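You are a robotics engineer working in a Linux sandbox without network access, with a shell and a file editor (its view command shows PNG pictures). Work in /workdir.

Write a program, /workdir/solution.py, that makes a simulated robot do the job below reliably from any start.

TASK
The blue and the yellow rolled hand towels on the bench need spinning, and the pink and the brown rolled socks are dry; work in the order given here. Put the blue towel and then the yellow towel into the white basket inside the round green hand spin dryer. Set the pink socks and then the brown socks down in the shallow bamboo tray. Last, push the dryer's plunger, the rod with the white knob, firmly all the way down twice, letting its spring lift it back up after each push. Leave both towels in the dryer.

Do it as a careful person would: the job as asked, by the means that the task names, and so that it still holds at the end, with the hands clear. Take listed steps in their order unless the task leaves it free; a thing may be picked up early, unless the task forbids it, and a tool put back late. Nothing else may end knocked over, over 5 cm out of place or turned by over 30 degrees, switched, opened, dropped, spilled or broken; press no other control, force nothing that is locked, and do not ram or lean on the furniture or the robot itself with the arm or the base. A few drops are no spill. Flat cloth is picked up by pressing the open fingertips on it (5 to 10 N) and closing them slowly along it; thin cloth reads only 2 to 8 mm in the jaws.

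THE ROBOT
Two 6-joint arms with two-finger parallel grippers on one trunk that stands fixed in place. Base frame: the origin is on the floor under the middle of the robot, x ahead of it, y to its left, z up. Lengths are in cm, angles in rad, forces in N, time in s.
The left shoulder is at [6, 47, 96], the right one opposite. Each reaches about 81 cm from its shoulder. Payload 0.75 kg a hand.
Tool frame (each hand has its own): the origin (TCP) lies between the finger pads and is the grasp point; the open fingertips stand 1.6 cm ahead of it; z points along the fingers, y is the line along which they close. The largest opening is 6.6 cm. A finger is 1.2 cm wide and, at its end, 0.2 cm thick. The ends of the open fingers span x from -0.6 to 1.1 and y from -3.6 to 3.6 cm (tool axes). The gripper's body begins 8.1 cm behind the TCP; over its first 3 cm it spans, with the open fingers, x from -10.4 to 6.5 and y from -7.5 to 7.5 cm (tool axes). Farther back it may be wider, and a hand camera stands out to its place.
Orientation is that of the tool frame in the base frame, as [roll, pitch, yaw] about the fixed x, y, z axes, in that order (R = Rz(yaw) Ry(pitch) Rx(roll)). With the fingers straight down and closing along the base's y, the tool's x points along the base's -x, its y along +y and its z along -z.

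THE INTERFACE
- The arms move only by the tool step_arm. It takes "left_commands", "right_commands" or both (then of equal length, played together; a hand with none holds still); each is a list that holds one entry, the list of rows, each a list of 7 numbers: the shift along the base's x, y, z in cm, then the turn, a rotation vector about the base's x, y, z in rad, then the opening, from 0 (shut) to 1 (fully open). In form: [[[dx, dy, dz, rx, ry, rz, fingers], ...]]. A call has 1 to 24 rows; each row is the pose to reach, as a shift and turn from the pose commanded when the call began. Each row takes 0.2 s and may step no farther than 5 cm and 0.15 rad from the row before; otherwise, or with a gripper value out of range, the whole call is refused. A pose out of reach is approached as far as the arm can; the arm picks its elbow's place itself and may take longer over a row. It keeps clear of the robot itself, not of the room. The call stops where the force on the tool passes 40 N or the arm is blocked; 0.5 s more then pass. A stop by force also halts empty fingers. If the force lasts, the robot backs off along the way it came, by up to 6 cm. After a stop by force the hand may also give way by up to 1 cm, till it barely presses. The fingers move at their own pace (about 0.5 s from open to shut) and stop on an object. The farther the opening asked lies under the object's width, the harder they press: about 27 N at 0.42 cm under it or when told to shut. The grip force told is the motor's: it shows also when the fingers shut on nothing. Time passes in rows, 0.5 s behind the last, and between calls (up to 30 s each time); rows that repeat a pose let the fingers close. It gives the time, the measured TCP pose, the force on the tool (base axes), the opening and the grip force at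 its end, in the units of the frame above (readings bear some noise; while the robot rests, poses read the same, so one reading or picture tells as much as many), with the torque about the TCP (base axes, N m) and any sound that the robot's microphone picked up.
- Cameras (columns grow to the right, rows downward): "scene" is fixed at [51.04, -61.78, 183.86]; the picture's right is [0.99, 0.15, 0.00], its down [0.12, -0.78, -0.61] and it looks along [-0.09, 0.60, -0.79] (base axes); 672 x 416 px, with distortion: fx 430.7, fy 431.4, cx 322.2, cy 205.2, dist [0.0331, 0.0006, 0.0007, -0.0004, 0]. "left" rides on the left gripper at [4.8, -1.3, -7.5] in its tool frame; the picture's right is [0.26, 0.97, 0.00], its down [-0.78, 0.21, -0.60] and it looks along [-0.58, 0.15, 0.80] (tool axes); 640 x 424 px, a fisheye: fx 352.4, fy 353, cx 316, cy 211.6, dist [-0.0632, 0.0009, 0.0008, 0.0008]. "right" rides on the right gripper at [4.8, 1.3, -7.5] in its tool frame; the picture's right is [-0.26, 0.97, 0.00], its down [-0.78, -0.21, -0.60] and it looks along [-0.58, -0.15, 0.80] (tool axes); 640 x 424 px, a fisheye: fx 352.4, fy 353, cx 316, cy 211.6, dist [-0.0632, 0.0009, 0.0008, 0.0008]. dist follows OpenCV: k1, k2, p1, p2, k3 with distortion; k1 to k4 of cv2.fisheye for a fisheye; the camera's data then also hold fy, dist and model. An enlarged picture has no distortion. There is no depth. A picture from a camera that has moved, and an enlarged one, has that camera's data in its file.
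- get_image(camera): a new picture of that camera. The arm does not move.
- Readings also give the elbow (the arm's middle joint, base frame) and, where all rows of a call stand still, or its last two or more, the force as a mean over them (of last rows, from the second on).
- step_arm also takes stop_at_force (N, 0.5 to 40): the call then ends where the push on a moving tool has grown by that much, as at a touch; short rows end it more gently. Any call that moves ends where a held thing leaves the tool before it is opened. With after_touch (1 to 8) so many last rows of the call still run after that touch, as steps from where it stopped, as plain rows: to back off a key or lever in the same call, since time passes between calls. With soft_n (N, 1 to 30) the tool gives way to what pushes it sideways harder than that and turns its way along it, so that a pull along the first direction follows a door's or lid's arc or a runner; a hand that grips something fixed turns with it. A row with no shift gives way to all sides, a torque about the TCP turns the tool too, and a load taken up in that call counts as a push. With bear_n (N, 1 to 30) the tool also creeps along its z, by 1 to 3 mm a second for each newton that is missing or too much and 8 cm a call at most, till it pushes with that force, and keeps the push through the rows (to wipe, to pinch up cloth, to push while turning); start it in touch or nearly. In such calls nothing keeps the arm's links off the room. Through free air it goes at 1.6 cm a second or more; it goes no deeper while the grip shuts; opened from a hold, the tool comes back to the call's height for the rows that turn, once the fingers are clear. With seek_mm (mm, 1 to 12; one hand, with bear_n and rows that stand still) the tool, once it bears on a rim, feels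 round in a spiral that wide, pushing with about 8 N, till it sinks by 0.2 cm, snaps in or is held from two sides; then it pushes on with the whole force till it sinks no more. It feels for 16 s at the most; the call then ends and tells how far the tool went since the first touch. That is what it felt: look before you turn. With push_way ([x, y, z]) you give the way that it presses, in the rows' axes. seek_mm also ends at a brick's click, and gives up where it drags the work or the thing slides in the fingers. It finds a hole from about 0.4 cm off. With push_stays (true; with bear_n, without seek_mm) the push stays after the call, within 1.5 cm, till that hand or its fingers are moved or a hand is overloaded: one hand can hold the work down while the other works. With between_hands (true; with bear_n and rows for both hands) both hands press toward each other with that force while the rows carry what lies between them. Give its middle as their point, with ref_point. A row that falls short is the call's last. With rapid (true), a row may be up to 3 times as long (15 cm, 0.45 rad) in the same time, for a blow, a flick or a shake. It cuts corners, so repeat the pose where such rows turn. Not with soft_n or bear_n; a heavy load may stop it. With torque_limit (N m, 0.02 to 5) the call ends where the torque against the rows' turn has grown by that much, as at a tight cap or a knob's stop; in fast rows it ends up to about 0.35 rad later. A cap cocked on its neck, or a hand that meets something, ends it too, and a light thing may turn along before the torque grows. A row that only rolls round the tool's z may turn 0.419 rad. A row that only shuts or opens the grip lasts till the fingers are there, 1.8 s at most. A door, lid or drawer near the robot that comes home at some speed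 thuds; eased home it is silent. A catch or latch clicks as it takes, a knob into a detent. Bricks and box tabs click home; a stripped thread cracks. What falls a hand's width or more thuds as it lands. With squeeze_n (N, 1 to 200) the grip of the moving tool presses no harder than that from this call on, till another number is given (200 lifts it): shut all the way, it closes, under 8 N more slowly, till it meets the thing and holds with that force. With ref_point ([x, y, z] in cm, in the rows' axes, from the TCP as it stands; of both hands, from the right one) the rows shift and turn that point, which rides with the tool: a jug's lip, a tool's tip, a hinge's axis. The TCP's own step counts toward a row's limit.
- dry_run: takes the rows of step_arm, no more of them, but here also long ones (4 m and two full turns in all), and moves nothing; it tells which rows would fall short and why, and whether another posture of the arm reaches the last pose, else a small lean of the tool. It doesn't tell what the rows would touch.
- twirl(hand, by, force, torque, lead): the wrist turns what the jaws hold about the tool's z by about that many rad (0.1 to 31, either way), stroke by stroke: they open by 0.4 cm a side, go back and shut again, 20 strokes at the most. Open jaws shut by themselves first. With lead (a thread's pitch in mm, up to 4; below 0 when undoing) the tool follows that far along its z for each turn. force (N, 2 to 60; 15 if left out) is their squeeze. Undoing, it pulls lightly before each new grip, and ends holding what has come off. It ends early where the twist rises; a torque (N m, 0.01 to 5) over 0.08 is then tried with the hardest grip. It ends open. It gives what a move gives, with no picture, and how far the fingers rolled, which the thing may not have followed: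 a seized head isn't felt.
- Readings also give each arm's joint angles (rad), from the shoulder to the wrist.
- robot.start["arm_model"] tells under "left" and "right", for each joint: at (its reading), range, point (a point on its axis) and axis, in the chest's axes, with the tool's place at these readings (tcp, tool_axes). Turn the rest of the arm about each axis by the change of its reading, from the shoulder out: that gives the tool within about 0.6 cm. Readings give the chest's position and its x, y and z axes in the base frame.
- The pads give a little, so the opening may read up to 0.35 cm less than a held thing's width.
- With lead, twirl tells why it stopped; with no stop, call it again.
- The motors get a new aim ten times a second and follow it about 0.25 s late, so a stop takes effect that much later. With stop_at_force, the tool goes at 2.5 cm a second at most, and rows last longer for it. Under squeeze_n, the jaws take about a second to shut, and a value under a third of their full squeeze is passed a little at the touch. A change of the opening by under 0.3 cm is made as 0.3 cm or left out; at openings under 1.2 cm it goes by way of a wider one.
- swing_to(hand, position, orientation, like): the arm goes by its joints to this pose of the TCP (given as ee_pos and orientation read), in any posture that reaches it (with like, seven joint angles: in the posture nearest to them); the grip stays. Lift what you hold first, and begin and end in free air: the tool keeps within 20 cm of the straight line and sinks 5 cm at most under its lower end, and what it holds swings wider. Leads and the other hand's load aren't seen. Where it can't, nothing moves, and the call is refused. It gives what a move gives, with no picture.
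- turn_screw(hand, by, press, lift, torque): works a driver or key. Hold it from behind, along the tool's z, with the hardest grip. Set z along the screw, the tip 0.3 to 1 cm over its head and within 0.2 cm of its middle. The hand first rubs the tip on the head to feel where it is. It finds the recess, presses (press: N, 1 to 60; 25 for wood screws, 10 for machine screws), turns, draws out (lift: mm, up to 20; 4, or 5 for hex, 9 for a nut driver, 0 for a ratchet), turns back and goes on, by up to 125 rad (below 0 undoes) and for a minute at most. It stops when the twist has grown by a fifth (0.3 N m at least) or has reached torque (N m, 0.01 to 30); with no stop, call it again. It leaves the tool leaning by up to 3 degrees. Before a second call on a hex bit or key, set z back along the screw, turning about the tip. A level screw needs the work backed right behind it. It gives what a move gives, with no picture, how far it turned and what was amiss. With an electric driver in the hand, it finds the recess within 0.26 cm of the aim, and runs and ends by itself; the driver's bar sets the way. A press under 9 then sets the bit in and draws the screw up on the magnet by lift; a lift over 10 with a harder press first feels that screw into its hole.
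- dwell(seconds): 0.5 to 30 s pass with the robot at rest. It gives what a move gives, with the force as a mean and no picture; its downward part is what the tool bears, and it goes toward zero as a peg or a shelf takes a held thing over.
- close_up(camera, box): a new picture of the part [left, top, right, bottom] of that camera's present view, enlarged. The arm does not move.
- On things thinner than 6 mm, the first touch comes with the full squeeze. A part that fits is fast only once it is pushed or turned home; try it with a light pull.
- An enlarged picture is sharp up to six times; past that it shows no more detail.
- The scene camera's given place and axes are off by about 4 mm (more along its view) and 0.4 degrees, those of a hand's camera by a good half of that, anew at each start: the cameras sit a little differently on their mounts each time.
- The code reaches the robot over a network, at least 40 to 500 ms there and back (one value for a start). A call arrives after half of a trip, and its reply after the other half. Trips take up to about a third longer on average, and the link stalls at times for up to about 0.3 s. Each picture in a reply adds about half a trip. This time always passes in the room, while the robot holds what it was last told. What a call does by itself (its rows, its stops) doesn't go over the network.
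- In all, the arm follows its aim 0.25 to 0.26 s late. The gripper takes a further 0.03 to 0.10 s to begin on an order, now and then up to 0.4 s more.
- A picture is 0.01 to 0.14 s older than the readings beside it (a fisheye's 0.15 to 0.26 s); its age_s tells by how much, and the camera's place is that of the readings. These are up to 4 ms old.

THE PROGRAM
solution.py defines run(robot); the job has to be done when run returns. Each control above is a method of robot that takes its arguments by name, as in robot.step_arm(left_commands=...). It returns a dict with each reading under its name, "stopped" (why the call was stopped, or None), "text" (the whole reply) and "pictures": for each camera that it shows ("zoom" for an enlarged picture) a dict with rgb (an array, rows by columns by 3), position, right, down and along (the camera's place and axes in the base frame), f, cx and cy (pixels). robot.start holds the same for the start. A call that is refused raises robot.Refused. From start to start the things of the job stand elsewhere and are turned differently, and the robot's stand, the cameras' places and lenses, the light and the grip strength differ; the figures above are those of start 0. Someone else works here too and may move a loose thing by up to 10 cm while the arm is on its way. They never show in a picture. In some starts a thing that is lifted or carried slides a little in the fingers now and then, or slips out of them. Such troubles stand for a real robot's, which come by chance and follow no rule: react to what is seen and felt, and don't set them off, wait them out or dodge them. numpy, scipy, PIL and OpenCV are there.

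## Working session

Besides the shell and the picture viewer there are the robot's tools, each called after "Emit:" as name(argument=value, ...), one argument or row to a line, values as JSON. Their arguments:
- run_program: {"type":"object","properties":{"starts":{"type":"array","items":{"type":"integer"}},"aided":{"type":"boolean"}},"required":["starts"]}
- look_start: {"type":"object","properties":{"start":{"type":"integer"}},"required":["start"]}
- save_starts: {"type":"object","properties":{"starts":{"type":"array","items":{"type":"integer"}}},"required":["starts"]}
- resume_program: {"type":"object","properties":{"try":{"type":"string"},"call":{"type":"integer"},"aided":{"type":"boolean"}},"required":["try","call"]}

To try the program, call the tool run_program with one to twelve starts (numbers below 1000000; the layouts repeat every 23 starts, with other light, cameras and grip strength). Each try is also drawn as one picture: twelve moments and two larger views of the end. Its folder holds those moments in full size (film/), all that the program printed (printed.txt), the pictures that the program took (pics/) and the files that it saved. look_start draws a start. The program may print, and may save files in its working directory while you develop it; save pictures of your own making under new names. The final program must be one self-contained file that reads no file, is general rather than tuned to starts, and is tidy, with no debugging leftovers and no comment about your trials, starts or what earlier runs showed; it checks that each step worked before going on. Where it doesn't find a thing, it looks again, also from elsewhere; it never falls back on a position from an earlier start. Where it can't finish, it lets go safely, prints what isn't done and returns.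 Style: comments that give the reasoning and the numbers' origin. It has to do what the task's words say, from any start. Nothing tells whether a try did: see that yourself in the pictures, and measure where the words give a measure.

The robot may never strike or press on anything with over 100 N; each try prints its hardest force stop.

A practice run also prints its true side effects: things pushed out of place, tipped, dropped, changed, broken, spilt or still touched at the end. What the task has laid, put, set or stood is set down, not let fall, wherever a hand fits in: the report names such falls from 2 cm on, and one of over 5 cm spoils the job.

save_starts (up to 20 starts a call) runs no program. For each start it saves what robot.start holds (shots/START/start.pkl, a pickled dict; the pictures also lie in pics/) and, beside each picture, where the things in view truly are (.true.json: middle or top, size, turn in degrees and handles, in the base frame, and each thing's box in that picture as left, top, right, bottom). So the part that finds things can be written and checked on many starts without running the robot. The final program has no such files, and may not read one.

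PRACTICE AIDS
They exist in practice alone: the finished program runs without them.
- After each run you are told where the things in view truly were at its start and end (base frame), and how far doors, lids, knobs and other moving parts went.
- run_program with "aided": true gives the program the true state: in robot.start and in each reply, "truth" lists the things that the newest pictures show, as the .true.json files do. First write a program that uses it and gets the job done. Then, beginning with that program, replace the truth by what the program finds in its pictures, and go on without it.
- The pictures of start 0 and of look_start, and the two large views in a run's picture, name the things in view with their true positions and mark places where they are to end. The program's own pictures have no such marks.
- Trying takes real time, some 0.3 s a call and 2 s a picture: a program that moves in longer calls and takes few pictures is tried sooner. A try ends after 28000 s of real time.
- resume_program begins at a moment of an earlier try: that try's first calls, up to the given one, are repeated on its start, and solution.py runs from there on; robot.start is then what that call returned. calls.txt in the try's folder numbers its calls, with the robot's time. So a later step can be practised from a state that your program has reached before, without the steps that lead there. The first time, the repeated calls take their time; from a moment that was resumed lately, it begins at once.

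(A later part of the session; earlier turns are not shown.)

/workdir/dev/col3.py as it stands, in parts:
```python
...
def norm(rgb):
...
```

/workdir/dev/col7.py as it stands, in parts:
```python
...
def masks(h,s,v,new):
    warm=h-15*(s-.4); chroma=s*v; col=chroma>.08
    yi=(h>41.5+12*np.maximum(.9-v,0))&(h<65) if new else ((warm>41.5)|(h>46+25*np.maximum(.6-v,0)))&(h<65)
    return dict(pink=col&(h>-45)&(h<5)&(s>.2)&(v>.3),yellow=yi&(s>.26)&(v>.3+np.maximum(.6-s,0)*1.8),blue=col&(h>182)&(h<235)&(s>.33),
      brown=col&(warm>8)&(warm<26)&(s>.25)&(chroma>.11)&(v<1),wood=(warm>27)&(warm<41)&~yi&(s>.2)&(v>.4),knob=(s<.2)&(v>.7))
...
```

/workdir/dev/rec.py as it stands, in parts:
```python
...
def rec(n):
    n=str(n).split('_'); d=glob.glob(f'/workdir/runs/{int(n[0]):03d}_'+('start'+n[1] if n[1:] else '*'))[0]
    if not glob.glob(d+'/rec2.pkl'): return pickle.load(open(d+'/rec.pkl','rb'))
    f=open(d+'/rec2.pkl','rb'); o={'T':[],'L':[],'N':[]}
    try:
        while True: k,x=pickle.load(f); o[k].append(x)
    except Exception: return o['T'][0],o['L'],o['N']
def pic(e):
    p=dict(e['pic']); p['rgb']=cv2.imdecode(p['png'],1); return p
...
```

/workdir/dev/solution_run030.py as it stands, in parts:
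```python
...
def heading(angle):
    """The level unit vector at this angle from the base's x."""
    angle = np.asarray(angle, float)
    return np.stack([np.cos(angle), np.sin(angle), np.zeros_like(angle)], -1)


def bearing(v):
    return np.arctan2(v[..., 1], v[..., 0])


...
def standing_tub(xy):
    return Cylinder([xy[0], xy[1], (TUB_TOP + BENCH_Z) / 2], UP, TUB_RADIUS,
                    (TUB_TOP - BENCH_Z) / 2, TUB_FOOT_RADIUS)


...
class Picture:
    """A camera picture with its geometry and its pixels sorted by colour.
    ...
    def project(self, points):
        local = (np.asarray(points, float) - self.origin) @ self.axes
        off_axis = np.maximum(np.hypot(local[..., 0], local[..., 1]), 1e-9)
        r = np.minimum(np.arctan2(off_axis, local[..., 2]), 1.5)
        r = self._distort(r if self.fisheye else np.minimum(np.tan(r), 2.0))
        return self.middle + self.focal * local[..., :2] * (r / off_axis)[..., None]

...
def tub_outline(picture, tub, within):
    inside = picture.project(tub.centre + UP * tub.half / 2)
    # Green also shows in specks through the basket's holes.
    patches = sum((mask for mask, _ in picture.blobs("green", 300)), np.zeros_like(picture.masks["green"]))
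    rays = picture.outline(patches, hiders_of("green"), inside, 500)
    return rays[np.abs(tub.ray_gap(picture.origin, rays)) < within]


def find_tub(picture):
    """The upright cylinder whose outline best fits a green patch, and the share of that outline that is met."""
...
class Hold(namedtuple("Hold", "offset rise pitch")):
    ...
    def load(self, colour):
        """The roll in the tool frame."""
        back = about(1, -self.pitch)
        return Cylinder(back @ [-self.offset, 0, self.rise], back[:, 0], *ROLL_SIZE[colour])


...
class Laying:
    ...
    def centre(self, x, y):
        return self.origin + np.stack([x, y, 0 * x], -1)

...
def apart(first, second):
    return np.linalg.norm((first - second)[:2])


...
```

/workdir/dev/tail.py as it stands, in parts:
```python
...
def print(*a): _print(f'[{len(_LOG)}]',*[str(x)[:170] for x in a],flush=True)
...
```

Emit:
run_program(
  starts=[204,207],
  aided=true,
)

```text
start 204: the program ran to its end; ended at 188 s after 110 calls; force stops 7, the hardest at 49 N; side effects: none; picture: runs/031_start204/film.png
truly, at the start (base frame, cm): rolled hand towel middle [40.0, -13.0, 87.1], turned -90.0 degrees; hand spin dryer middle [43.4, -41.0, 95.0], turned 91.0 degrees; rolled hand towel middle [68.7, -14.6, 87.1], turned -2.0 degrees; rolled sock pair middle [37.7, -1.6, 87.7], turned 70.0 degrees; bamboo tray top [57.0, 10.0, 85.4], turned -90.0 degrees; rolled sock pair middle [44.8, 22.5, 87.7], turned -173.0 degrees; spinner plunger middle [43.2, -25.8, 105.5], slid to -0.0 (shut 0.0, open 7.0); hand spinner basket middle [43.4, -42.3, 94.7], turned to -0.0 degrees (shut 0.0, open 360.0)
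truly, at the end (base frame, cm): rolled hand towel middle [44.7, -39.4, 92.1]; hand spin dryer middle [43.6, -41.2, 95.0], turned 90.0 degrees; rolled hand towel middle [51.0, -16.0, 87.2]; rolled sock pair middle [37.7, -1.6, 87.7], turned 70.0 degrees; bamboo tray top [57.0, 10.0, 85.4], turned -90.0 degrees; rolled sock pair middle [44.8, 22.5, 87.7], turned -173.0 degrees; spinner plunger middle [43.7, -26.0, 105.5], slid to -0.0 (shut 0.0, open 7.0); hand spinner basket middle [43.6, -42.5, 94.7], turned to 27.2 degrees (shut 0.0, open 360.0)
truly, parts that move: spinner plunger slides from 0 (shut) to 70 (open) mm: -0 at the start, -0 to -0 on the way, -0 at the end; hand spinner basket turns from 0 (shut) to 360 (open) degrees: -0 at the start, -0 to 27.2 on the way, 27.2 at the end; ultrasonic cleaner start button slides from 0 (shut) to 3 (open) mm: -0 at the start, -0 to -0 on the way, -0 at the end; ultrasonic cleaner lid turns from 0 (shut) to 105 (open) degrees: -0 at the start, -0 to -0 on the way, -0 at the end; hot towel cabinet switch turns from -10 (shut) to 10 (open) degrees: -10 at the start, -10 to -10 on the way, -10 at the end; hot towel cabinet door turns from 0 (shut) to 100 (open) degrees: 0 at the start, 0 to 0 on the way, 0 at the end
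[56] deliver yellow: stopped in row 4 (right hand): the force on the tool passed its limit at 47 N (the readings are from after the stop); the commanded pose is now the measur
[64] deliver yellow: stopped in row 8 (right hand): the force on the tool passed its limit at 40 N (the readings are from after the stop); the commanded pose is now the measur
[71] deliver yellow: stopped in row 8 (right hand): the force on the tool passed its limit at 40 N (the readings are from after the stop); the commanded pose is now the measur
[79] deliver yellow: stopped in row 4 (right hand): the force on the tool passed its limit at 45 N (the readings are from after the stop); the commanded pose is now the measur
[87] deliver yellow: stopped in row 3 (right hand): the force on the tool passed its limit at 49 N (the readings are from after the stop); the commanded pose is now the measur
[95] deliver yellow: stopped in row 3 (right hand): the force on the tool passed its limit at 46 N (the readings are from after the stop); the commanded pose is now the measur
[103] deliver yellow: stopped in row 4 (right hand): the force on the tool passed its limit at 44 N (the readings are from after the stop); the commanded pose is now the measur
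[110] Not done: putting the yellow roll away, and all that follows it.

start 207: the program ran to its end; ended at 296 s after 147 calls; force stops 2, the hardest at 40 N; side effects: none; picture: runs/031_start207/film.png
truly, at the start (base frame, cm): rolled hand towel middle [43.8, 12.2, 87.1], turned 3.0 degrees; hand spin dryer middle [55.5, -16.3, 95.0], turned -90.0 degrees; rolled hand towel middle [59.7, 10.9, 87.1], turned -126.0 degrees; rolled sock pair middle [53.3, 22.9, 87.7], turned -75.0 degrees; bamboo tray top [67.0, 30.0, 85.4], turned -90.0 degrees; rolled sock pair middle [52.7, 31.5, 87.7], turned -88.0 degrees; spinner plunger middle [55.5, -31.5, 105.5], slid to -0.0 (shut 0.0, open 7.0)
truly, at the end (base frame, cm): rolled hand towel middle [50.7, -13.0, 92.1]; hand spin dryer middle [55.5, -16.3, 95.0], turned -90.0 degrees; rolled hand towel middle [58.9, -18.8, 92.1]; rolled sock pair middle [66.0, 34.8, 88.3]; bamboo tray top [66.6, 30.3, 85.4], turned -90.0 degrees; rolled sock pair middle [65.1, 26.4, 88.3]; spinner plunger middle [55.5, -31.5, 105.5], slid to -0.0 (shut 0.0, open 7.0)
truly, parts that move: spinner plunger slides from 0 (shut) to 70 (open) mm: -0 at the start, -0 to 70 on the way, -0 at the end; hand spinner basket turns from 0 (shut) to 360 (open) degrees: -0 at the start, -9.8 to 42167.4 on the way, 42167.4 at the end; ultrasonic cleaner start button slides from 0 (shut) to 3 (open) mm: -0 at the start, -0 to -0 on the way, -0 at the end; hot towel cabinet switch turns from -10 (shut) to 10 (open) degrees: -10 at the start, -10 to -10 on the way, -10 at the end; hot towel cabinet door turns from 0 (shut) to 100 (open) degrees: 0 at the start, 0 to 0 on the way, 0 at the end
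[68] deliver pink: the pink roll is no longer there
[147] Done.
```

```bash
cd /workdir/dev; python3 r.py 31_204 1 82 v | cut -c1-200; cat rec.py
```

```text
1 0s survey/pictures/scene_picture unsure=bl,pi,ye,br tray(57.00 10.80 1.57) tub(43.0 -40.6)
2 0s survey/glance/scene_picture bl(40.1 -12.1) ye(68.6 -13.6) pi(37.9 -1.0) br(45.0 22.9) unsure=
3 0s locate/glance/scene_picture
      plan_release c492.4 -5.50 5.50 2.17 0.50 -1.00 0.31 pos 37.6 -35.0 92.8
      plan_release c1.7 -1.51 -2.72 2.51 0.30 -0.22 -0.30 pos 41.6 -43.3 92.8
      plan_grasp c1.7 -0.07 -0.25 -1.01 0.32 0.68 pos 39.1 -12.0 87.4
      plan_grasp c1.9 -0.10 0.20 0.80 0.36 -0.77 pos 39.3 -12.0 87.5
      plan_grasp c0.2 -0.03 -0.12 -0.00 0.24 0.32 pos 40.1 -12.1 87.3
      plan_grasp c0.3 -0.03 0.09 0.00 0.26 -0.36 pos 40.1 -12.1 87.4
      plan_release c2.7 3.09 0.69 -1.18 0.29 -0.13 -0.29 pos 46.1 -39.9 92.8
      plan_release c1.3 0.59 -3.09 3.05 0.31 -0.26 -0.31 pos 43.6 -43.6 92.9
      plan_view c0.7  pos 34.8 -43.2 122.2
4 5s travel/travel_to/travel rx5 at 35.0 -43.3 121.8 w6.6 F -12 2 -15
5 5s inspect/look/hand_picture r shift -0.7 1.9 0.0 twist -1.1 -0.9 0.7 bl(40.0 -11.5)
      plan_release c487.3 -5.50 5.50 2.23 0.60 -1.00 0.59 pos 37.6 -35.0 92.8
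      plan_release c1.7 -2.54 -1.77 -0.86 -0.30 -0.21 0.30 pos 40.5 -42.3 92.8
      plan_grasp c1.6 -0.06 -0.22 -1.13 0.30 0.64 pos 38.9 -11.4 87.4
      plan_grasp c1.7 -0.09 0.18 0.93 0.35 -0.73 pos 39.1 -11.4 87.4
      plan_grasp c0.2 -0.03 -0.13 0.00 0.23 0.29 pos 40.0 -11.5 87.3
      plan_grasp c0.2 -0.02 0.09 -0.00 0.24 -0.34 pos 40.0 -11.5 87.3
      plan_release c2.6 -0.47 -3.12 -3.14 0.28 -0.13 -0.28 pos 42.6 -43.7 92.8
      plan_release c1.4 -1.86 -2.58 -0.37 -0.31 -0.25 0.31 pos 41.2 -43.1 92.8
6 12s travel/travel_to/travel rx12 at 37.3 -10.5 95.2 w6.6 F 1 2 7
7 12s look_again/look/hand_picture r shift -0.5 1.9 0.0 twist -1.2 -0.3 0.0 bl(39.9 -11.3) pi(37.7 0.1)
      plan_grasp c0.2 -0.02 0.08 -0.00 0.24 -0.30 pos 39.9 -11.3 87.3
8 14s deliver/pick/move_to rx3 at 38.6 -11.0 91.4 w6.6 F 1 3 6
9 14s look_again/look/hand_picture r shift -0.4 2.0 0.0 twist -1.1 -0.1 -0.2 bl(39.9 -11.5) pi(37.3 -0.0)
      plan_grasp c0.2 -0.02 0.09 0.00 0.24 -0.30 pos 39.9 -11.4 87.3
10 16s close_on/settle_at/move_to rx4 at 39.9 -11.6 87.5 w6.6 F -1 -1 4
11 19s pick/close_on/set_fingers rx1 at 39.9 -11.7 87.3 w1.6 F -5 -5 2
12 20s pick/close_on/move_to rx6 at 37.3 -10.5 95.3 w1.4 F 1 -1 -8
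      plan_release c1.3 1.82 2.57 -0.85 0.32 -0.25 -0.31 pos 44.8 -38.1 92.8
13 26s travel/travel_to/travel rx19 at 44.7 -38.0 109.8 w1.4 F -15 -1 -8
14 26s put_down/glance/scene_picture
15 26s put_down/look/hand_picture r shift -0.4 1.8 0.0 twist -1.3 -1.0 0.6
      plan_release c1.3 1.82 2.57 -0.85 0.32 -0.25 -0.31 pos 44.8 -38.1 92.8
16 30s lay_down/travel_to/travel rx9 at 44.1 -39.1 97.0 w1.3 F 2 -1 5
17 32s lay_down/settle_at/move_to rx4 at 44.7 -38.0 92.5 w1.3 F 2 -1 6
18 33s put_down/lay_down/set_fingers rx1 at 44.8 -37.7 92.5 w5.2 F 3 1 2
19 35s put_down/lay_down/move_to rx5 at 43.9 -39.2 96.6 w5.2 F 1 2 -10
20 38s put_down/travel_to/travel rx7 at 44.7 -38.2 110.0 w5.2 F -0 -1 -8
      plan_view c0.2  pos 43.9 -41.1 115.5
21 40s travel/travel_to/travel rx6 at 44.0 -41.0 115.5 w6.6 F 1 -0 -7
22 40s inspect/look/hand_picture r shift -0.4 2.0 0.0 twist -1.1 0.2 0.5 bl(44.7 -38.1) ye(68.7 -13.5) unsure=
23 40s locate/glance/scene_picture
      plan_release c507.0 -5.50 5.50 2.13 0.47 -1.00 0.27 pos 37.6 -35.1 92.8
      plan_release c2.0 -1.86 -2.73 2.79 0.30 -0.12 0.44 pos 41.2 -43.3 92.8
24 40s locate/glance/scene_picture
      plan_release c499.9 -5.50 5.29 -0.94 -0.60 1.00 0.01 pos 37.6 -35.2 92.8
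      plan_release c2.0 -1.72 -2.83 2.78 0.31 -0.14 0.23 pos 41.3 -43.4 92.8
      plan_grasp c309.5 0.44 -0.66 4.75 0.93 -0.97 pos 69.0 -8.6 88.4
      plan_grasp c308.7 0.38 0.80 -4.75 1.00 0.87 pos 68.8 -8.7 88.5
      plan_grasp c34.8 0.45 -0.80 -2.85 0.87 -0.69 pos 68.6 -16.3 88.4
      plan_grasp c24.5 0.45 0.80 0.06 0.96 0.56 pos 68.7 -13.5 88.5
      plan_release c6.6 -0.12 -3.25 -0.78 -0.15 0.05 -0.04 pos 43.1 -43.8 93.6
      plan_rake c338.9 -0.58 1.30 0.82 3.50 1.00 1.36 9.80 
      plan_rake c9.4 -0.19 1.15 -0.08 1.91 1.08 1.80 9.66 
25 47s travel/travel_to/travel rx13 at 54.7 -24.4 111.0 w6.6 F -16 -11 -9
26 50s travel/travel_to/travel rx12 at 59.7 -9.1 93.4 w6.6 F 2 3 5
27 50s look_again/look/hand_picture r shift -0.6 1.6 0.0 twist -1.4 -0.6 0.0 ye(68.8 -13.2)
28 50s look_again/look/hand_picture r shift -0.6 1.7 0.0 twist -1.1 -0.0 0.1 ye(68.9 -13.3) unsure=ye
      plan_rake c10.2 -0.15 1.20 -0.04 1.62 1.00 1.86 9.94 
29 54s rake/settle_at/move_to rx9 at 68.7 -11.4 92.6 w1.6 F -16 -15 2
30 56s rake/settle_at/move_to rx3 at 68.6 -11.5 89.9 w1.6 F 3 2 6
31 59s deliver/rake/move_to rx12 at 58.6 -10.4 88.7 w1.6 F 12 11 -8
32 61s deliver/rake/move_to rx5 at 58.6 -10.2 95.5 w1.6 F 1 -1 -8
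33 61s locate/glance/scene_picture ye(65.8 -13.2) unsure=bl tub(42.5 -45.6)
      plan_release c632.6 -5.50 5.50 -0.90 -0.47 1.00 -0.60 pos 37.1 -40.0 92.8
      plan_release c7.7 0.00 2.42 -0.47 0.26 -0.28 -0.22 pos 42.5 -43.2 92.8
      plan_grasp c253.8 0.41 -0.80 4.75 1.00 -1.04 pos 66.5 -8.5 88.5
      plan_grasp c259.3 0.32 0.80 -4.75 1.00 0.83 pos 66.5 -8.5 88.5
      plan_grasp c6.3 -0.07 -0.66 -0.01 1.00 0.06 pos 66.0 -13.2 88.5
      plan_grasp c6.4 0.07 0.65 0.17 1.00 0.03 pos 65.9 -13.4 88.5
      plan_release c5.6 0.94 2.20 -0.60 0.30 -0.22 -0.22 pos 43.3 -43.6 93.6
      plan_rake c218.1 -0.48 1.30 -0.31 3.50 1.00 2.07 8.50 
      plan_rake c1.2 -0.00 0.97 -0.01 -0.52 3.99 0.36 9.77 
34 65s travel/travel_to/travel rx2 at 60.4 -12.9 93.9 w6.6 F 17 18 -4
35 65s look_again/look/hand_picture r shift -0.3 1.5 0.0 twist -1.5 2.1 0.0 ye(65.5 -13.1)
36 65s look_again/look/hand_picture r shift -0.3 1.5 0.0 twist -1.4 2.4 0.0 ye(65.5 -13.1) unsure=bl,ye
      plan_rake c0.8 0.00 0.94 -0.00 -0.33 4.02 0.25 10.00 
37 68s rake/settle_at/move_to rx8 at 67.7 -13.1 92.1 w1.6 F -25 -15 2
38 68s rake/settle_at/move_to rx1 at 68.0 -13.3 91.6 w1.6 F -25 -14 4
39 70s rake/settle_at/move_to rx4 at 68.7 -14.8 88.6 w1.4 F 4 6 8
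40 71s rake/settle_at/move_to rx2 at 68.3 -14.1 88.7 w1.4 F -18 -16 6
41 72s rake/settle_at/move_to rx1 at 68.3 -13.9 88.5 w1.4 F 7 5 11
42 75s deliver/rake/move_to rx12 at 58.0 -11.9 88.1 w1.3 F 12 12 -1
43 77s deliver/rake/move_to rx5 at 58.1 -12.6 93.0 w1.4 F -1 -0 -9
44 77s locate/glance/scene_picture ye(60.9 -12.4) unsure=bl
      plan_release c629.4 -5.50 5.47 2.24 0.56 -1.00 0.59 pos 37.1 -40.0 92.8
      plan_release c7.7 2.65 0.55 -0.85 0.22 -0.06 -0.22 pos 45.1 -45.0 92.8
      plan_grasp c76.5 0.43 -0.79 4.75 0.75 -1.00 pos 62.1 -7.8 88.3
      plan_grasp c63.5 0.41 0.80 -4.75 1.00 0.98 pos 61.9 -7.8 88.5
      plan_grasp c2.6 -0.01 -0.45 -0.00 0.79 0.05 pos 61.0 -12.4 88.0
      plan_grasp c2.7 -0.01 0.45 0.03 0.80 -0.05 pos 61.0 -12.5 88.0
      plan_release c6.7 2.42 0.92 -0.76 0.22 -0.08 -0.21 pos 44.8 -44.8 93.4
45 82s travel/travel_to/travel rx13 at 57.2 -12.0 96.1 w6.6 F -21 -17 -5
46 82s look_again/look/hand_picture r shift -0.1 1.5 0.0 twist -5.0 3.8 2.2 ye(60.2 -12.7)
      plan_grasp c2.2 -0.01 -0.40 0.09 0.77 -0.00 pos 60.2 -12.7 87.9
47 84s deliver/pick/move_to rx4 at 58.8 -12.4 91.4 w6.6 F -16 -11 0
48 84s look_again/look/hand_picture r shift -0.2 1.4 0.0 twist -4.2 3.9 1.8 ye(60.5 -12.5)
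      plan_grasp c2.3 -0.01 -0.41 0.07 0.76 0.02 pos 60.5 -12.5 88.0
49 86s close_on/settle_at/move_to rx4 at 60.4 -12.4 87.9 w6.6 F -22 -15 0
50 89s pick/close_on/set_fingers rx1 at 60.8 -12.4 88.0 w1.3 F -2 -1 3
51 91s pick/close_on/move_to rx6 at 56.7 -12.0 94.9 w1.1 F 4 3 -8
      plan_release c6.3 -0.61 -2.63 2.40 0.23 -0.27 -0.28 pos 42.0 -48.0 93.3
52 96s travel/travel_to/travel rx14 at 42.3 -48.0 109.8 w1.1 F 16 2 6
53 96s put_down/glance/scene_picture
54 96s put_down/look/hand_picture r shift -0.8 1.1 0.0 twist -2.6 1.0 0.5
      plan_release c6.3 -0.61 -2.81 2.37 0.24 -0.30 -0.27 pos 42.0 -48.2 93.3
55 100s lay_down/travel_to/travel rx9 at 42.7 -47.4 97.3 w1.1 F 2 1 7
56 101s lay_down/settle_at/move_to rx4 at 42.8 -47.8 95.8 w1.1 F -6 1 -1 STOP
57 102s _run_code/recover/set_fingers lx1 at 30.0 47.1 115.8 w6.6 F 0 -0 0
58 103s _run_code/recover/set_fingers rx1 at 42.7 -47.7 95.8 w1.1 F -9 1 -2
59 104s _run_code/recover/move_to rx5 at 42.4 -45.9 101.0 w1.1 F 1 -1 -9
      plan_release c6.5 0.05 2.57 -0.51 0.23 -0.26 -0.22 pos 42.5 -43.2 93.3
60 109s travel/travel_to/travel rx14 at 42.6 -45.4 106.8 w1.1 F -14 1 -9
61 112s travel/travel_to/travel rx13 at 42.6 -43.3 110.5 w1.1 F -16 3 -12
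62 112s put_down/glance/scene_picture
63 112s put_down/look/hand_picture r shift -1.8 0.8 0.0 twist -3.0 1.8 0.4
      plan_release c6.3 -0.11 2.72 -0.51 0.25 -0.28 -0.22 pos 42.4 -43.0 93.3
64 117s lay_down/travel_to/travel rx8 at 42.2 -43.6 99.0 w1.1 F -3 1 -1 STOP
65 118s _run_code/recover/set_fingers lx1 at 30.0 47.1 115.8 w6.6 F 0 0 0
66 118s _run_code/recover/set_fingers rx1 at 42.2 -43.6 99.0 w1.1 F -2 1 -1
67 120s _run_code/recover/move_to rx5 at 42.8 -45.3 104.1 w1.1 F -2 2 -9
      plan_release c6.6 0.58 2.22 -0.56 0.26 -0.24 -0.21 pos 43.0 -43.5 93.3
68 121s travel/travel_to/travel rx2 at 43.1 -43.7 110.1 w1.1 F -16 2 -10
69 121s put_down/glance/scene_picture
70 121s put_down/look/hand_picture r shift -1.7 0.7 0.0 twist -3.2 1.7 0.6
      plan_release c6.5 0.11 2.57 -0.53 0.27 -0.26 -0.22 pos 42.6 -43.2 93.3
71 126s lay_down/travel_to/travel rx8 at 42.7 -43.7 99.2 w1.1 F -1 1 -0 STOP
72 127s _run_code/recover/set_fingers lx1 at 30.0 47.1 115.8 w6.6 F -1 0 -0
73 127s _run_code/recover/set_fingers rx1 at 42.7 -43.7 99.2 w1.1 F 0 1 1
74 129s _run_code/recover/move_to rx5 at 42.9 -45.5 104.4 w1.1 F 0 1 -9
      plan_release c6.3 -2.17 -1.43 -0.51 -0.22 -0.26 0.27 pos 40.5 -46.9 93.3
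75 131s travel/travel_to/travel rx4 at 40.5 -46.7 110.4 w1.1 F -12 -1 -10
76 131s put_down/glance/scene_picture
77 131s put_down/look/hand_picture r shift -0.5 1.9 0.0 twist -1.5 -0.1 0.6 bl(44.5 -38.1) unsure=
      plan_release c0.8 -1.77 -1.20 -0.48 -0.18 -0.22 0.26 pos 40.9 -46.7 93.4
78 135s lay_down/travel_to/travel rx8 at 40.9 -45.9 97.4 w1.1 F 1 0 5
79 136s lay_down/settle_at/move_to rx4 at 41.2 -46.2 97.0 w1.1 F -7 1 -2 STOP
80 137s _run_code/recover/set_fingers lx1 at 30.0 47.1 115.8 w6.6 F -0 0 0
81 138s _run_code/recover/set_fingers rx1 at 41.3 -46.2 97.0 w1.1 F -6 0 -2
82 139s _run_code/recover/move_to rx4 at 42.4 -45.7 102.3 w1.1 F -16 -1 -7
      plan_release c0.4 -0.20 0.10 -0.76 -0.01 -0.16 0.11 pos 42.4 -45.5 93.4
from load import *
import sys
def rec(n):
    n=str(n).split('_'); d=glob.glob(f'/workdir/runs/{int(n[0]):03d}_'+('start'+n[1] if n[1:] else '*'))[0]
    if not glob.glob(d+'/rec2.pkl'): return pickle.load(open(d+'/rec.pkl','rb'))
    f=open(d+'/rec2.pkl','rb'); o={'T':[],'L':[],'N':[]}
    try:
        while True: k,x=pickle.load(f); o[k].append(x)
    except Exception: return o['T'][0],o['L'],o['N']
def pic(e):
    p=dict(e['pic']); p['rgb']=cv2.imdecode(p['png'],1); return p
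def look_of(L,n,after=True):
    e=L[n-1]; s=L[min(n,len(L)-1) if after else n-1]['state']; p=Picture(pic(e)); cam=e['args']['camera']
    if cam in SIDES:
        A=s['arms'][SIDES.index(cam)]; r=e['readings']; pos=np.array(r[cam+'_ee_pos']); p.hide_fingers(pos,Rotation.from_euler('xyz',r[cam+'_orientation']).as_matrix(),r[cam+'_width']); p.shift(pos,A['shift'],Rotation.from_matrix(A['twist']).as_rotvec())
    return p,s
def dpic(d):
    p=Picture(pic(d)); cam=d['cam']
    if cam in SIDES:
        A=d['state']['arms'][SIDES.index(cam)]; r=d['readings']; pos=np.array(r[cam+'_ee_pos']); p.hide_fingers(pos,Rotation.from_euler('xyz',r[cam+'_orientation']).as_matrix(),r[cam+'_width']); p.shift(pos,A['shift'],Rotation.from_matrix(A['twist']).as_rotvec())
    return p
```

```bash
cd /workdir/dev; cat load.py; cat > t61.py <<'E'
from rec import *
T0,L,N=rec(sys.argv[1]); ims=[]
tones=[]
want=[int(x) for x in sys.argv[2:]]
for e in L:
    if 'pic' in e and e['args'].get('camera')=='scene':
        s=e.get('state'); tub=standing_tub(s['tub']) if s and s['tub'] is not None else None
        p=Picture(pic(e),tones,tub)
        t,share=find_tub(p)
        print(e['n'],t and t.centre[:2].round(1),round(share,2))
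        if e['n'] in want:
            im=p.rgb.copy(); im[p.masks['green']]=(0.5*im[p.masks['green']]+[0,120,0]).astype(np.uint8); im[p.masks['black']]=(60,0,60)
            for tb,col in ((t,(255,0,0)),(standing_tub(L[3]['state']['tub']),(0,0,255))):
                if tb is None: continue
                for z,r in ((105,13),(85,12.5)):
                    cv2.polylines(im,[p.project(np.append(tb.centre[:2],z)+r*heading(np.linspace(0,6.283,60))).round().astype(np.int32)],True,col,1)
            ims+= [p.rgb,im]
h=max(i.shape[0] for i in ims); w=max(i.shape[1] for i in ims)
ims=[cv2.copyMakeBorder(i,0,h-i.shape[0],0,w-i.shape[1],0) for i in ims]
cv2.imwrite('a.png',np.vstack([np.hstack(ims[k:k+2]) for k in range(0,len(ims),2)])[...,::-1])
E
python3 t61.py 31_204 33 44 53
```

```text
import glob,pickle,json,numpy as np,cv2
src=''.join(open(f).read() for f in sorted(glob.glob('/workdir/dev/src/*.py')))
exec(compile(src,'src','exec'))
_pi=Picture.__init__
Picture.__init__=lambda self,data,tones=None,tub=None:_pi(self,data,[] if tones is None else tones,tub)
np.set_printoptions(precision=2,suppress=True,linewidth=200)
COL=dict(green=(0,255,0),blue=(255,80,0),pink=(255,0,255),yellow=(0,255,255),brown=(0,0,255),white=(255,255,255),black=(0,0,0),wood=(120,150,170))
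def maskimg(p):
    o=np.full(p.rgb.shape,70,np.uint8)
    for k in ['wood','white','black','green','blue','pink','yellow','brown']: o[p.masks[k]]=COL[k]
    return o
def mont(ims,cols,w=None):
    if w: ims=[cv2.resize(i,(w,int(w*.64)),interpolation=cv2.INTER_AREA) for i in ims]
    ims=list(ims)
    while len(ims)%cols: ims.append(np.zeros_like(ims[0]))
    return np.vstack([np.hstack(ims[i:i+cols]) for i in range(0,len(ims),cols)])
def start(i): return pickle.load(open(f'/workdir/shots/{i}/start.pkl','rb'))
_T=None
def truth(i):
    T=[]
    for j in (i%23,i%23+23):
        for c in ('scene','left','right'):
            try: t=json.load(open(f'/workdir/shots/{j}/pics/000_{c}.true.json'))['things']
            except: continue
            if sum(x['name'].startswith('rolled') for x in t)==4 and not T: T=t
    tw=[t for t in T if t['name']=='rolled hand towel']; so=[t for t in T if t['name']=='rolled sock pair']
    o={k:lying_roll(k,t['centre'],np.radians(t['yaw']+90)) for k,t in zip(['blue','yellow','pink','brown'],tw+so)}
    d=[t for t in T if t['name']=='hand spin dryer'][0]; k=np.array([t for t in T if t['name']=='spinner plunger'][0]['centre'])
    o['tub']=standing_tub(np.array(d['centre'])-1.3*heading(np.radians(d['yaw']))); o['knob']=raised_knob(k)
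    o['tray']=np.array([t for t in T if t['name']=='bamboo tray'][0]['top'])
    return o
def raised_knob(xy):
    return Cylinder([xy[0], xy[1], KNOB_TOP - KNOB_THICKNESS / 2], UP, KNOB_RADIUS, KNOB_THICKNESS / 2 - 0.2)
1 [ 43.  -40.6] 0.64
2 [ 43.2 -41.2] 0.39
3 [ 43.2 -41.2] 0.39
14 [ 43.2 -41.2] 0.39
23 [ 43.2 -41.2] 0.39
24 [ 43.2 -41.2] 0.39
33 [ 42.5 -45.6] 0.42
44 None 0.25
53 [ 43.5 -41.4] 0.33
62 [ 43.4 -41.4] 0.36
69 [ 43.4 -41.4] 0.36
76 [ 43.5 -41.4] 0.33
84 [ 43.5 -41.4] 0.33
92 [ 43.4 -41.4] 0.36
100 [ 43.4 -41.4] 0.39
```

View /workdir/dev/a.png

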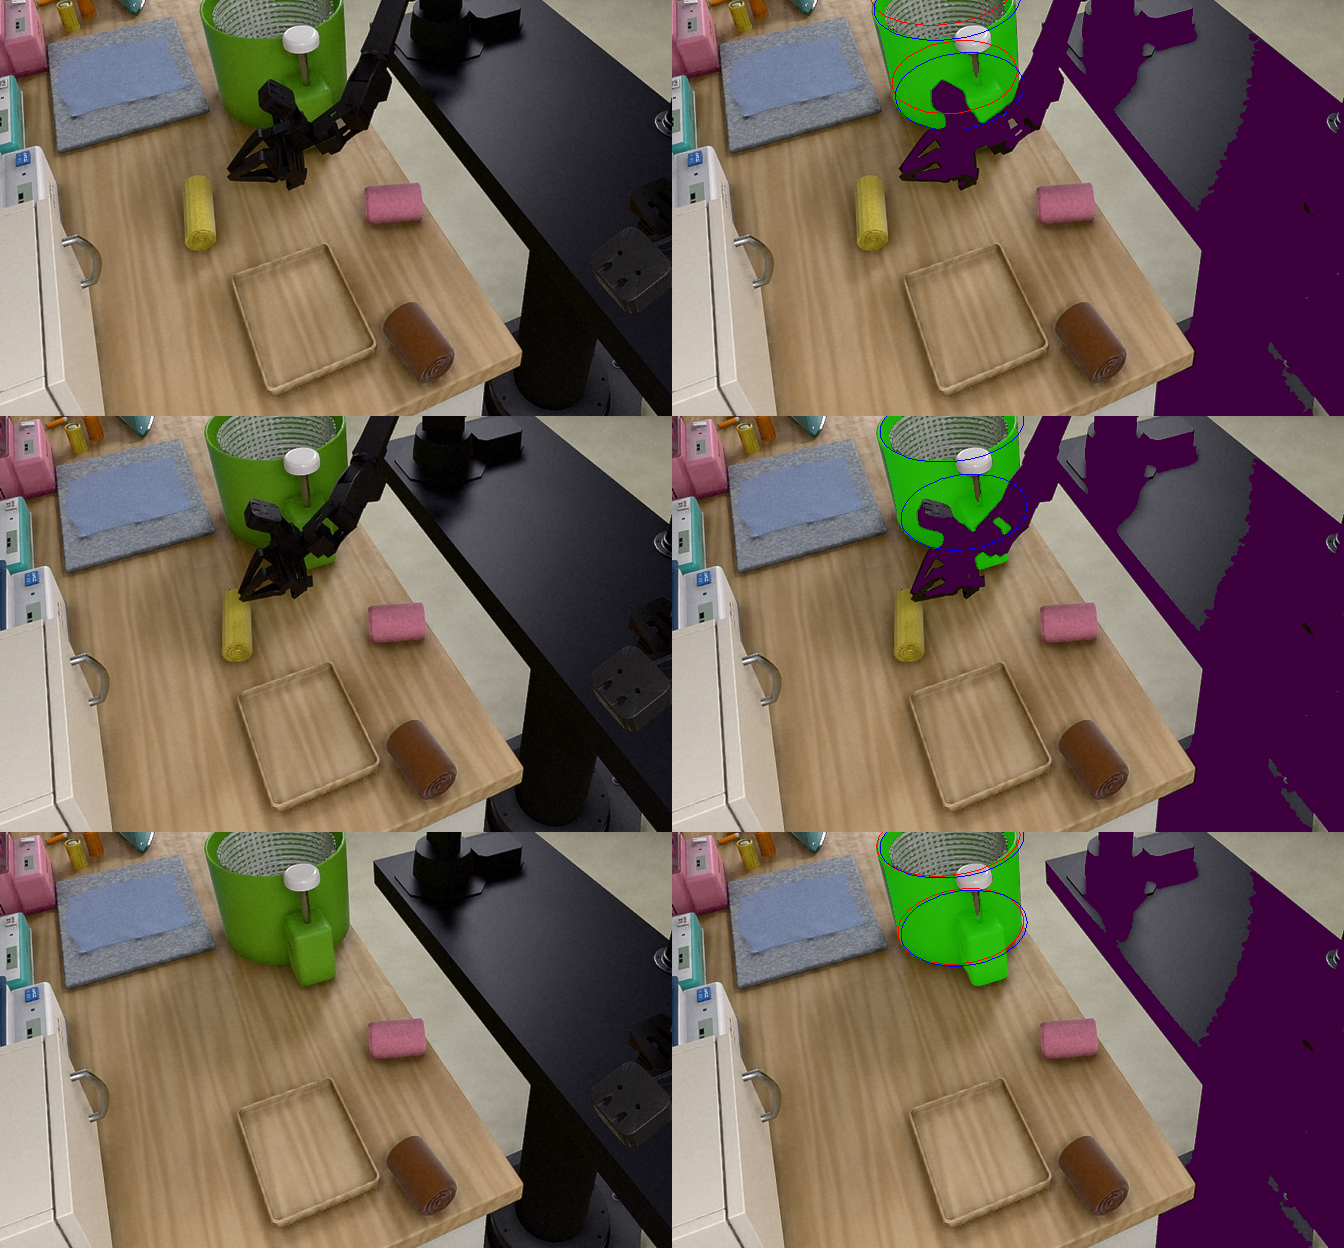

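```bash
cd /workdir/dev; cp -r src src_v9; nproc; ls ../runs | wc -l; ls ../runs/*/rec2.pkl | wc -l; cat > t62.py <<'E'
from rec import *
import os
for d in sorted(glob.glob('/workdir/runs/*/rec2.pkl')):
    r=os.path.basename(os.path.dirname(d)); n=r.split('_'); T0,L,N=rec(f'{int(n[0])}_{n[1][5:]}')
    P={}
    for e in L:
        for t in (e['truth'] or []):
            if t['name'] in('hand spin dryer','bamboo tray'): P.setdefault(t['name'],[]).append((t.get('centre') or t.get('top'))[:2])
    mv={k:np.linalg.norm(np.array(v)-v[0],axis=1).max().round(1) for k,v in P.items()}
    tubs=np.array([e['state']['tub'][:2] for e in L if e.get('state') and e['state']['tub'] is not None])
    tr=np.array([e['state']['tray'][:2] for e in L if e.get('state') and e['state']['tray'] is not None])
    a=np.linalg.norm(tubs-tubs[0],axis=1).max() if len(tubs) else 0; b=np.linalg.norm(tr-tr[0],axis=1).max() if len(tr) else 0
    if max(list(mv.values())+[0])>1 or a>1 or b>2: print(r,mv,'est tub',round(a,1),'est tray',round(b,1))
E
python3 t62.py
```

```text
2
124
100
010_start5 {'hand spin dryer': np.float64(0.0), 'bamboo tray': np.float64(0.0)} est tub 0.0 est tray 2.0
014_start25 {'hand spin dryer': np.float64(0.0), 'bamboo tray': np.float64(0.0)} est tub 0.0 est tray 2.9
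014_start35 {'hand spin dryer': np.float64(0.0), 'bamboo tray': np.float64(0.0)} est tub 0.0 est tray 18.3
017_start76 {'hand spin dryer': np.float64(0.0), 'bamboo tray': np.float64(0.0)} est tub 3.9 est tray 1.2
019_start76 {'hand spin dryer': np.float64(0.2), 'bamboo tray': np.float64(0.0)} est tub 0.0 est tray 2.2
028_start120 {'hand spin dryer': np.float64(0.0), 'bamboo tray': np.float64(0.0)} est tub 0.0 est tray 2.4
029_start137 {'hand spin dryer': np.float64(0.0), 'bamboo tray': np.float64(0.0)} est tub 3.0 est tray 0.8
031_start204 {'hand spin dryer': np.float64(0.3), 'bamboo tray': np.float64(0.0)} est tub 5.0 est tray 0.0
```

```bash
cd /workdir/dev; cat > t63.py <<'E'
from rec import *
import os
part=int(sys.argv[1]); out=[]
def share(p,tub):
    met = p.project(p.origin + tub_outline(p, tub, 0.5)) - p.project(tub.centre)
    return len(np.unique(np.floor(bearing(met) / np.pi * 18))) / 36
ds=[d for d in sorted(glob.glob('/workdir/runs/*/rec2.pkl')) if int(os.path.basename(os.path.dirname(d))[:3])>=15]
for d in ds[part::2]:
    r=os.path.basename(os.path.dirname(d)); n=r.split('_'); T0,L,N=rec(f'{int(n[0])}_{n[1][5:]}')
    known=next((e['state']['tub'] for e in L if e.get('state') and e['state']['tub'] is not None),None)
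    if known is None: continue
    known=standing_tub(known); tones=[]
    for e in L:
        if 'pic' in e and e['args'].get('camera')=='scene' and 'glance' in e['stack']:
            p=Picture(pic(e),tones,known); t,s=find_tub(p)
            if t is None: out.append((r,e['n'],None)); continue
            k=len(out)
            fake=[(dist,share(p,standing_tub(known.centre+dist*heading(k*2.4+j*2.1)))) for j,dist in enumerate((3,5,9))]
            out.append((r,e['n'],s,share(p,known),apart(t.centre,known.centre),fake))
    pickle.dump(out,open(f't63_{part}.pkl','wb'))
E
(OMP_NUM_THREADS=1 python3 t63.py 0 & OMP_NUM_THREADS=1 python3 t63.py 1; wait); python3 - <<'E'
import pickle,numpy as np
o=pickle.load(open('t63_0.pkl','rb'))+pickle.load(open('t63_1.pkl','rb'))
print(len(o),sum(x[2] is None for x in o)); o=[x for x in o if x[2] is not None]
for x in o:
    if x[4]>1.5: print(x[0],x[1],'new %.2f known %.2f apart %.1f'%x[2:5])
print('known share pct',np.percentile([x[3] for x in o],[0,1,5,25,50,75]))
for j in range(3): print('fake',j,np.percentile([x[2]-x[5][j][1] for x in o],[1,5,10,25,50]), np.percentile([x[5][j][1]/x[2] for x in o],[50,75,90,95,99]))
E
```

```text
1357 21
028_start135 51 new 0.33 known 0.14 apart 2.8
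029_start121 96 new 0.47 known 0.47 apart 1.8
031_start204 33 new 0.42 known 0.31 apart 5.0
017_start76 108 new 0.44 known 0.25 apart 4.0
017_start76 109 new 0.44 known 0.22 apart 4.1
029_start137 111 new 0.44 known 0.33 apart 3.0
029_start137 112 new 0.44 known 0.31 apart 3.3
known share pct [0.13888889 0.30555556 0.38888889 0.55555556 0.66666667 0.80555556]
fake 0 [0.16666667 0.27777778 0.33333333 0.44444444 0.52777778] [0.19444444 0.27586207 0.4        0.48706897 0.71428571]
fake 1 [0.20416667 0.33333333 0.38888889 0.47222222 0.58333333] [0.13333333 0.19583333 0.28       0.35714286 0.54545455]
fake 2 [0.27777778 0.36111111 0.41666667 0.5        0.61111111] [0.0952381  0.13636364 0.2        0.25       0.37894737]
```

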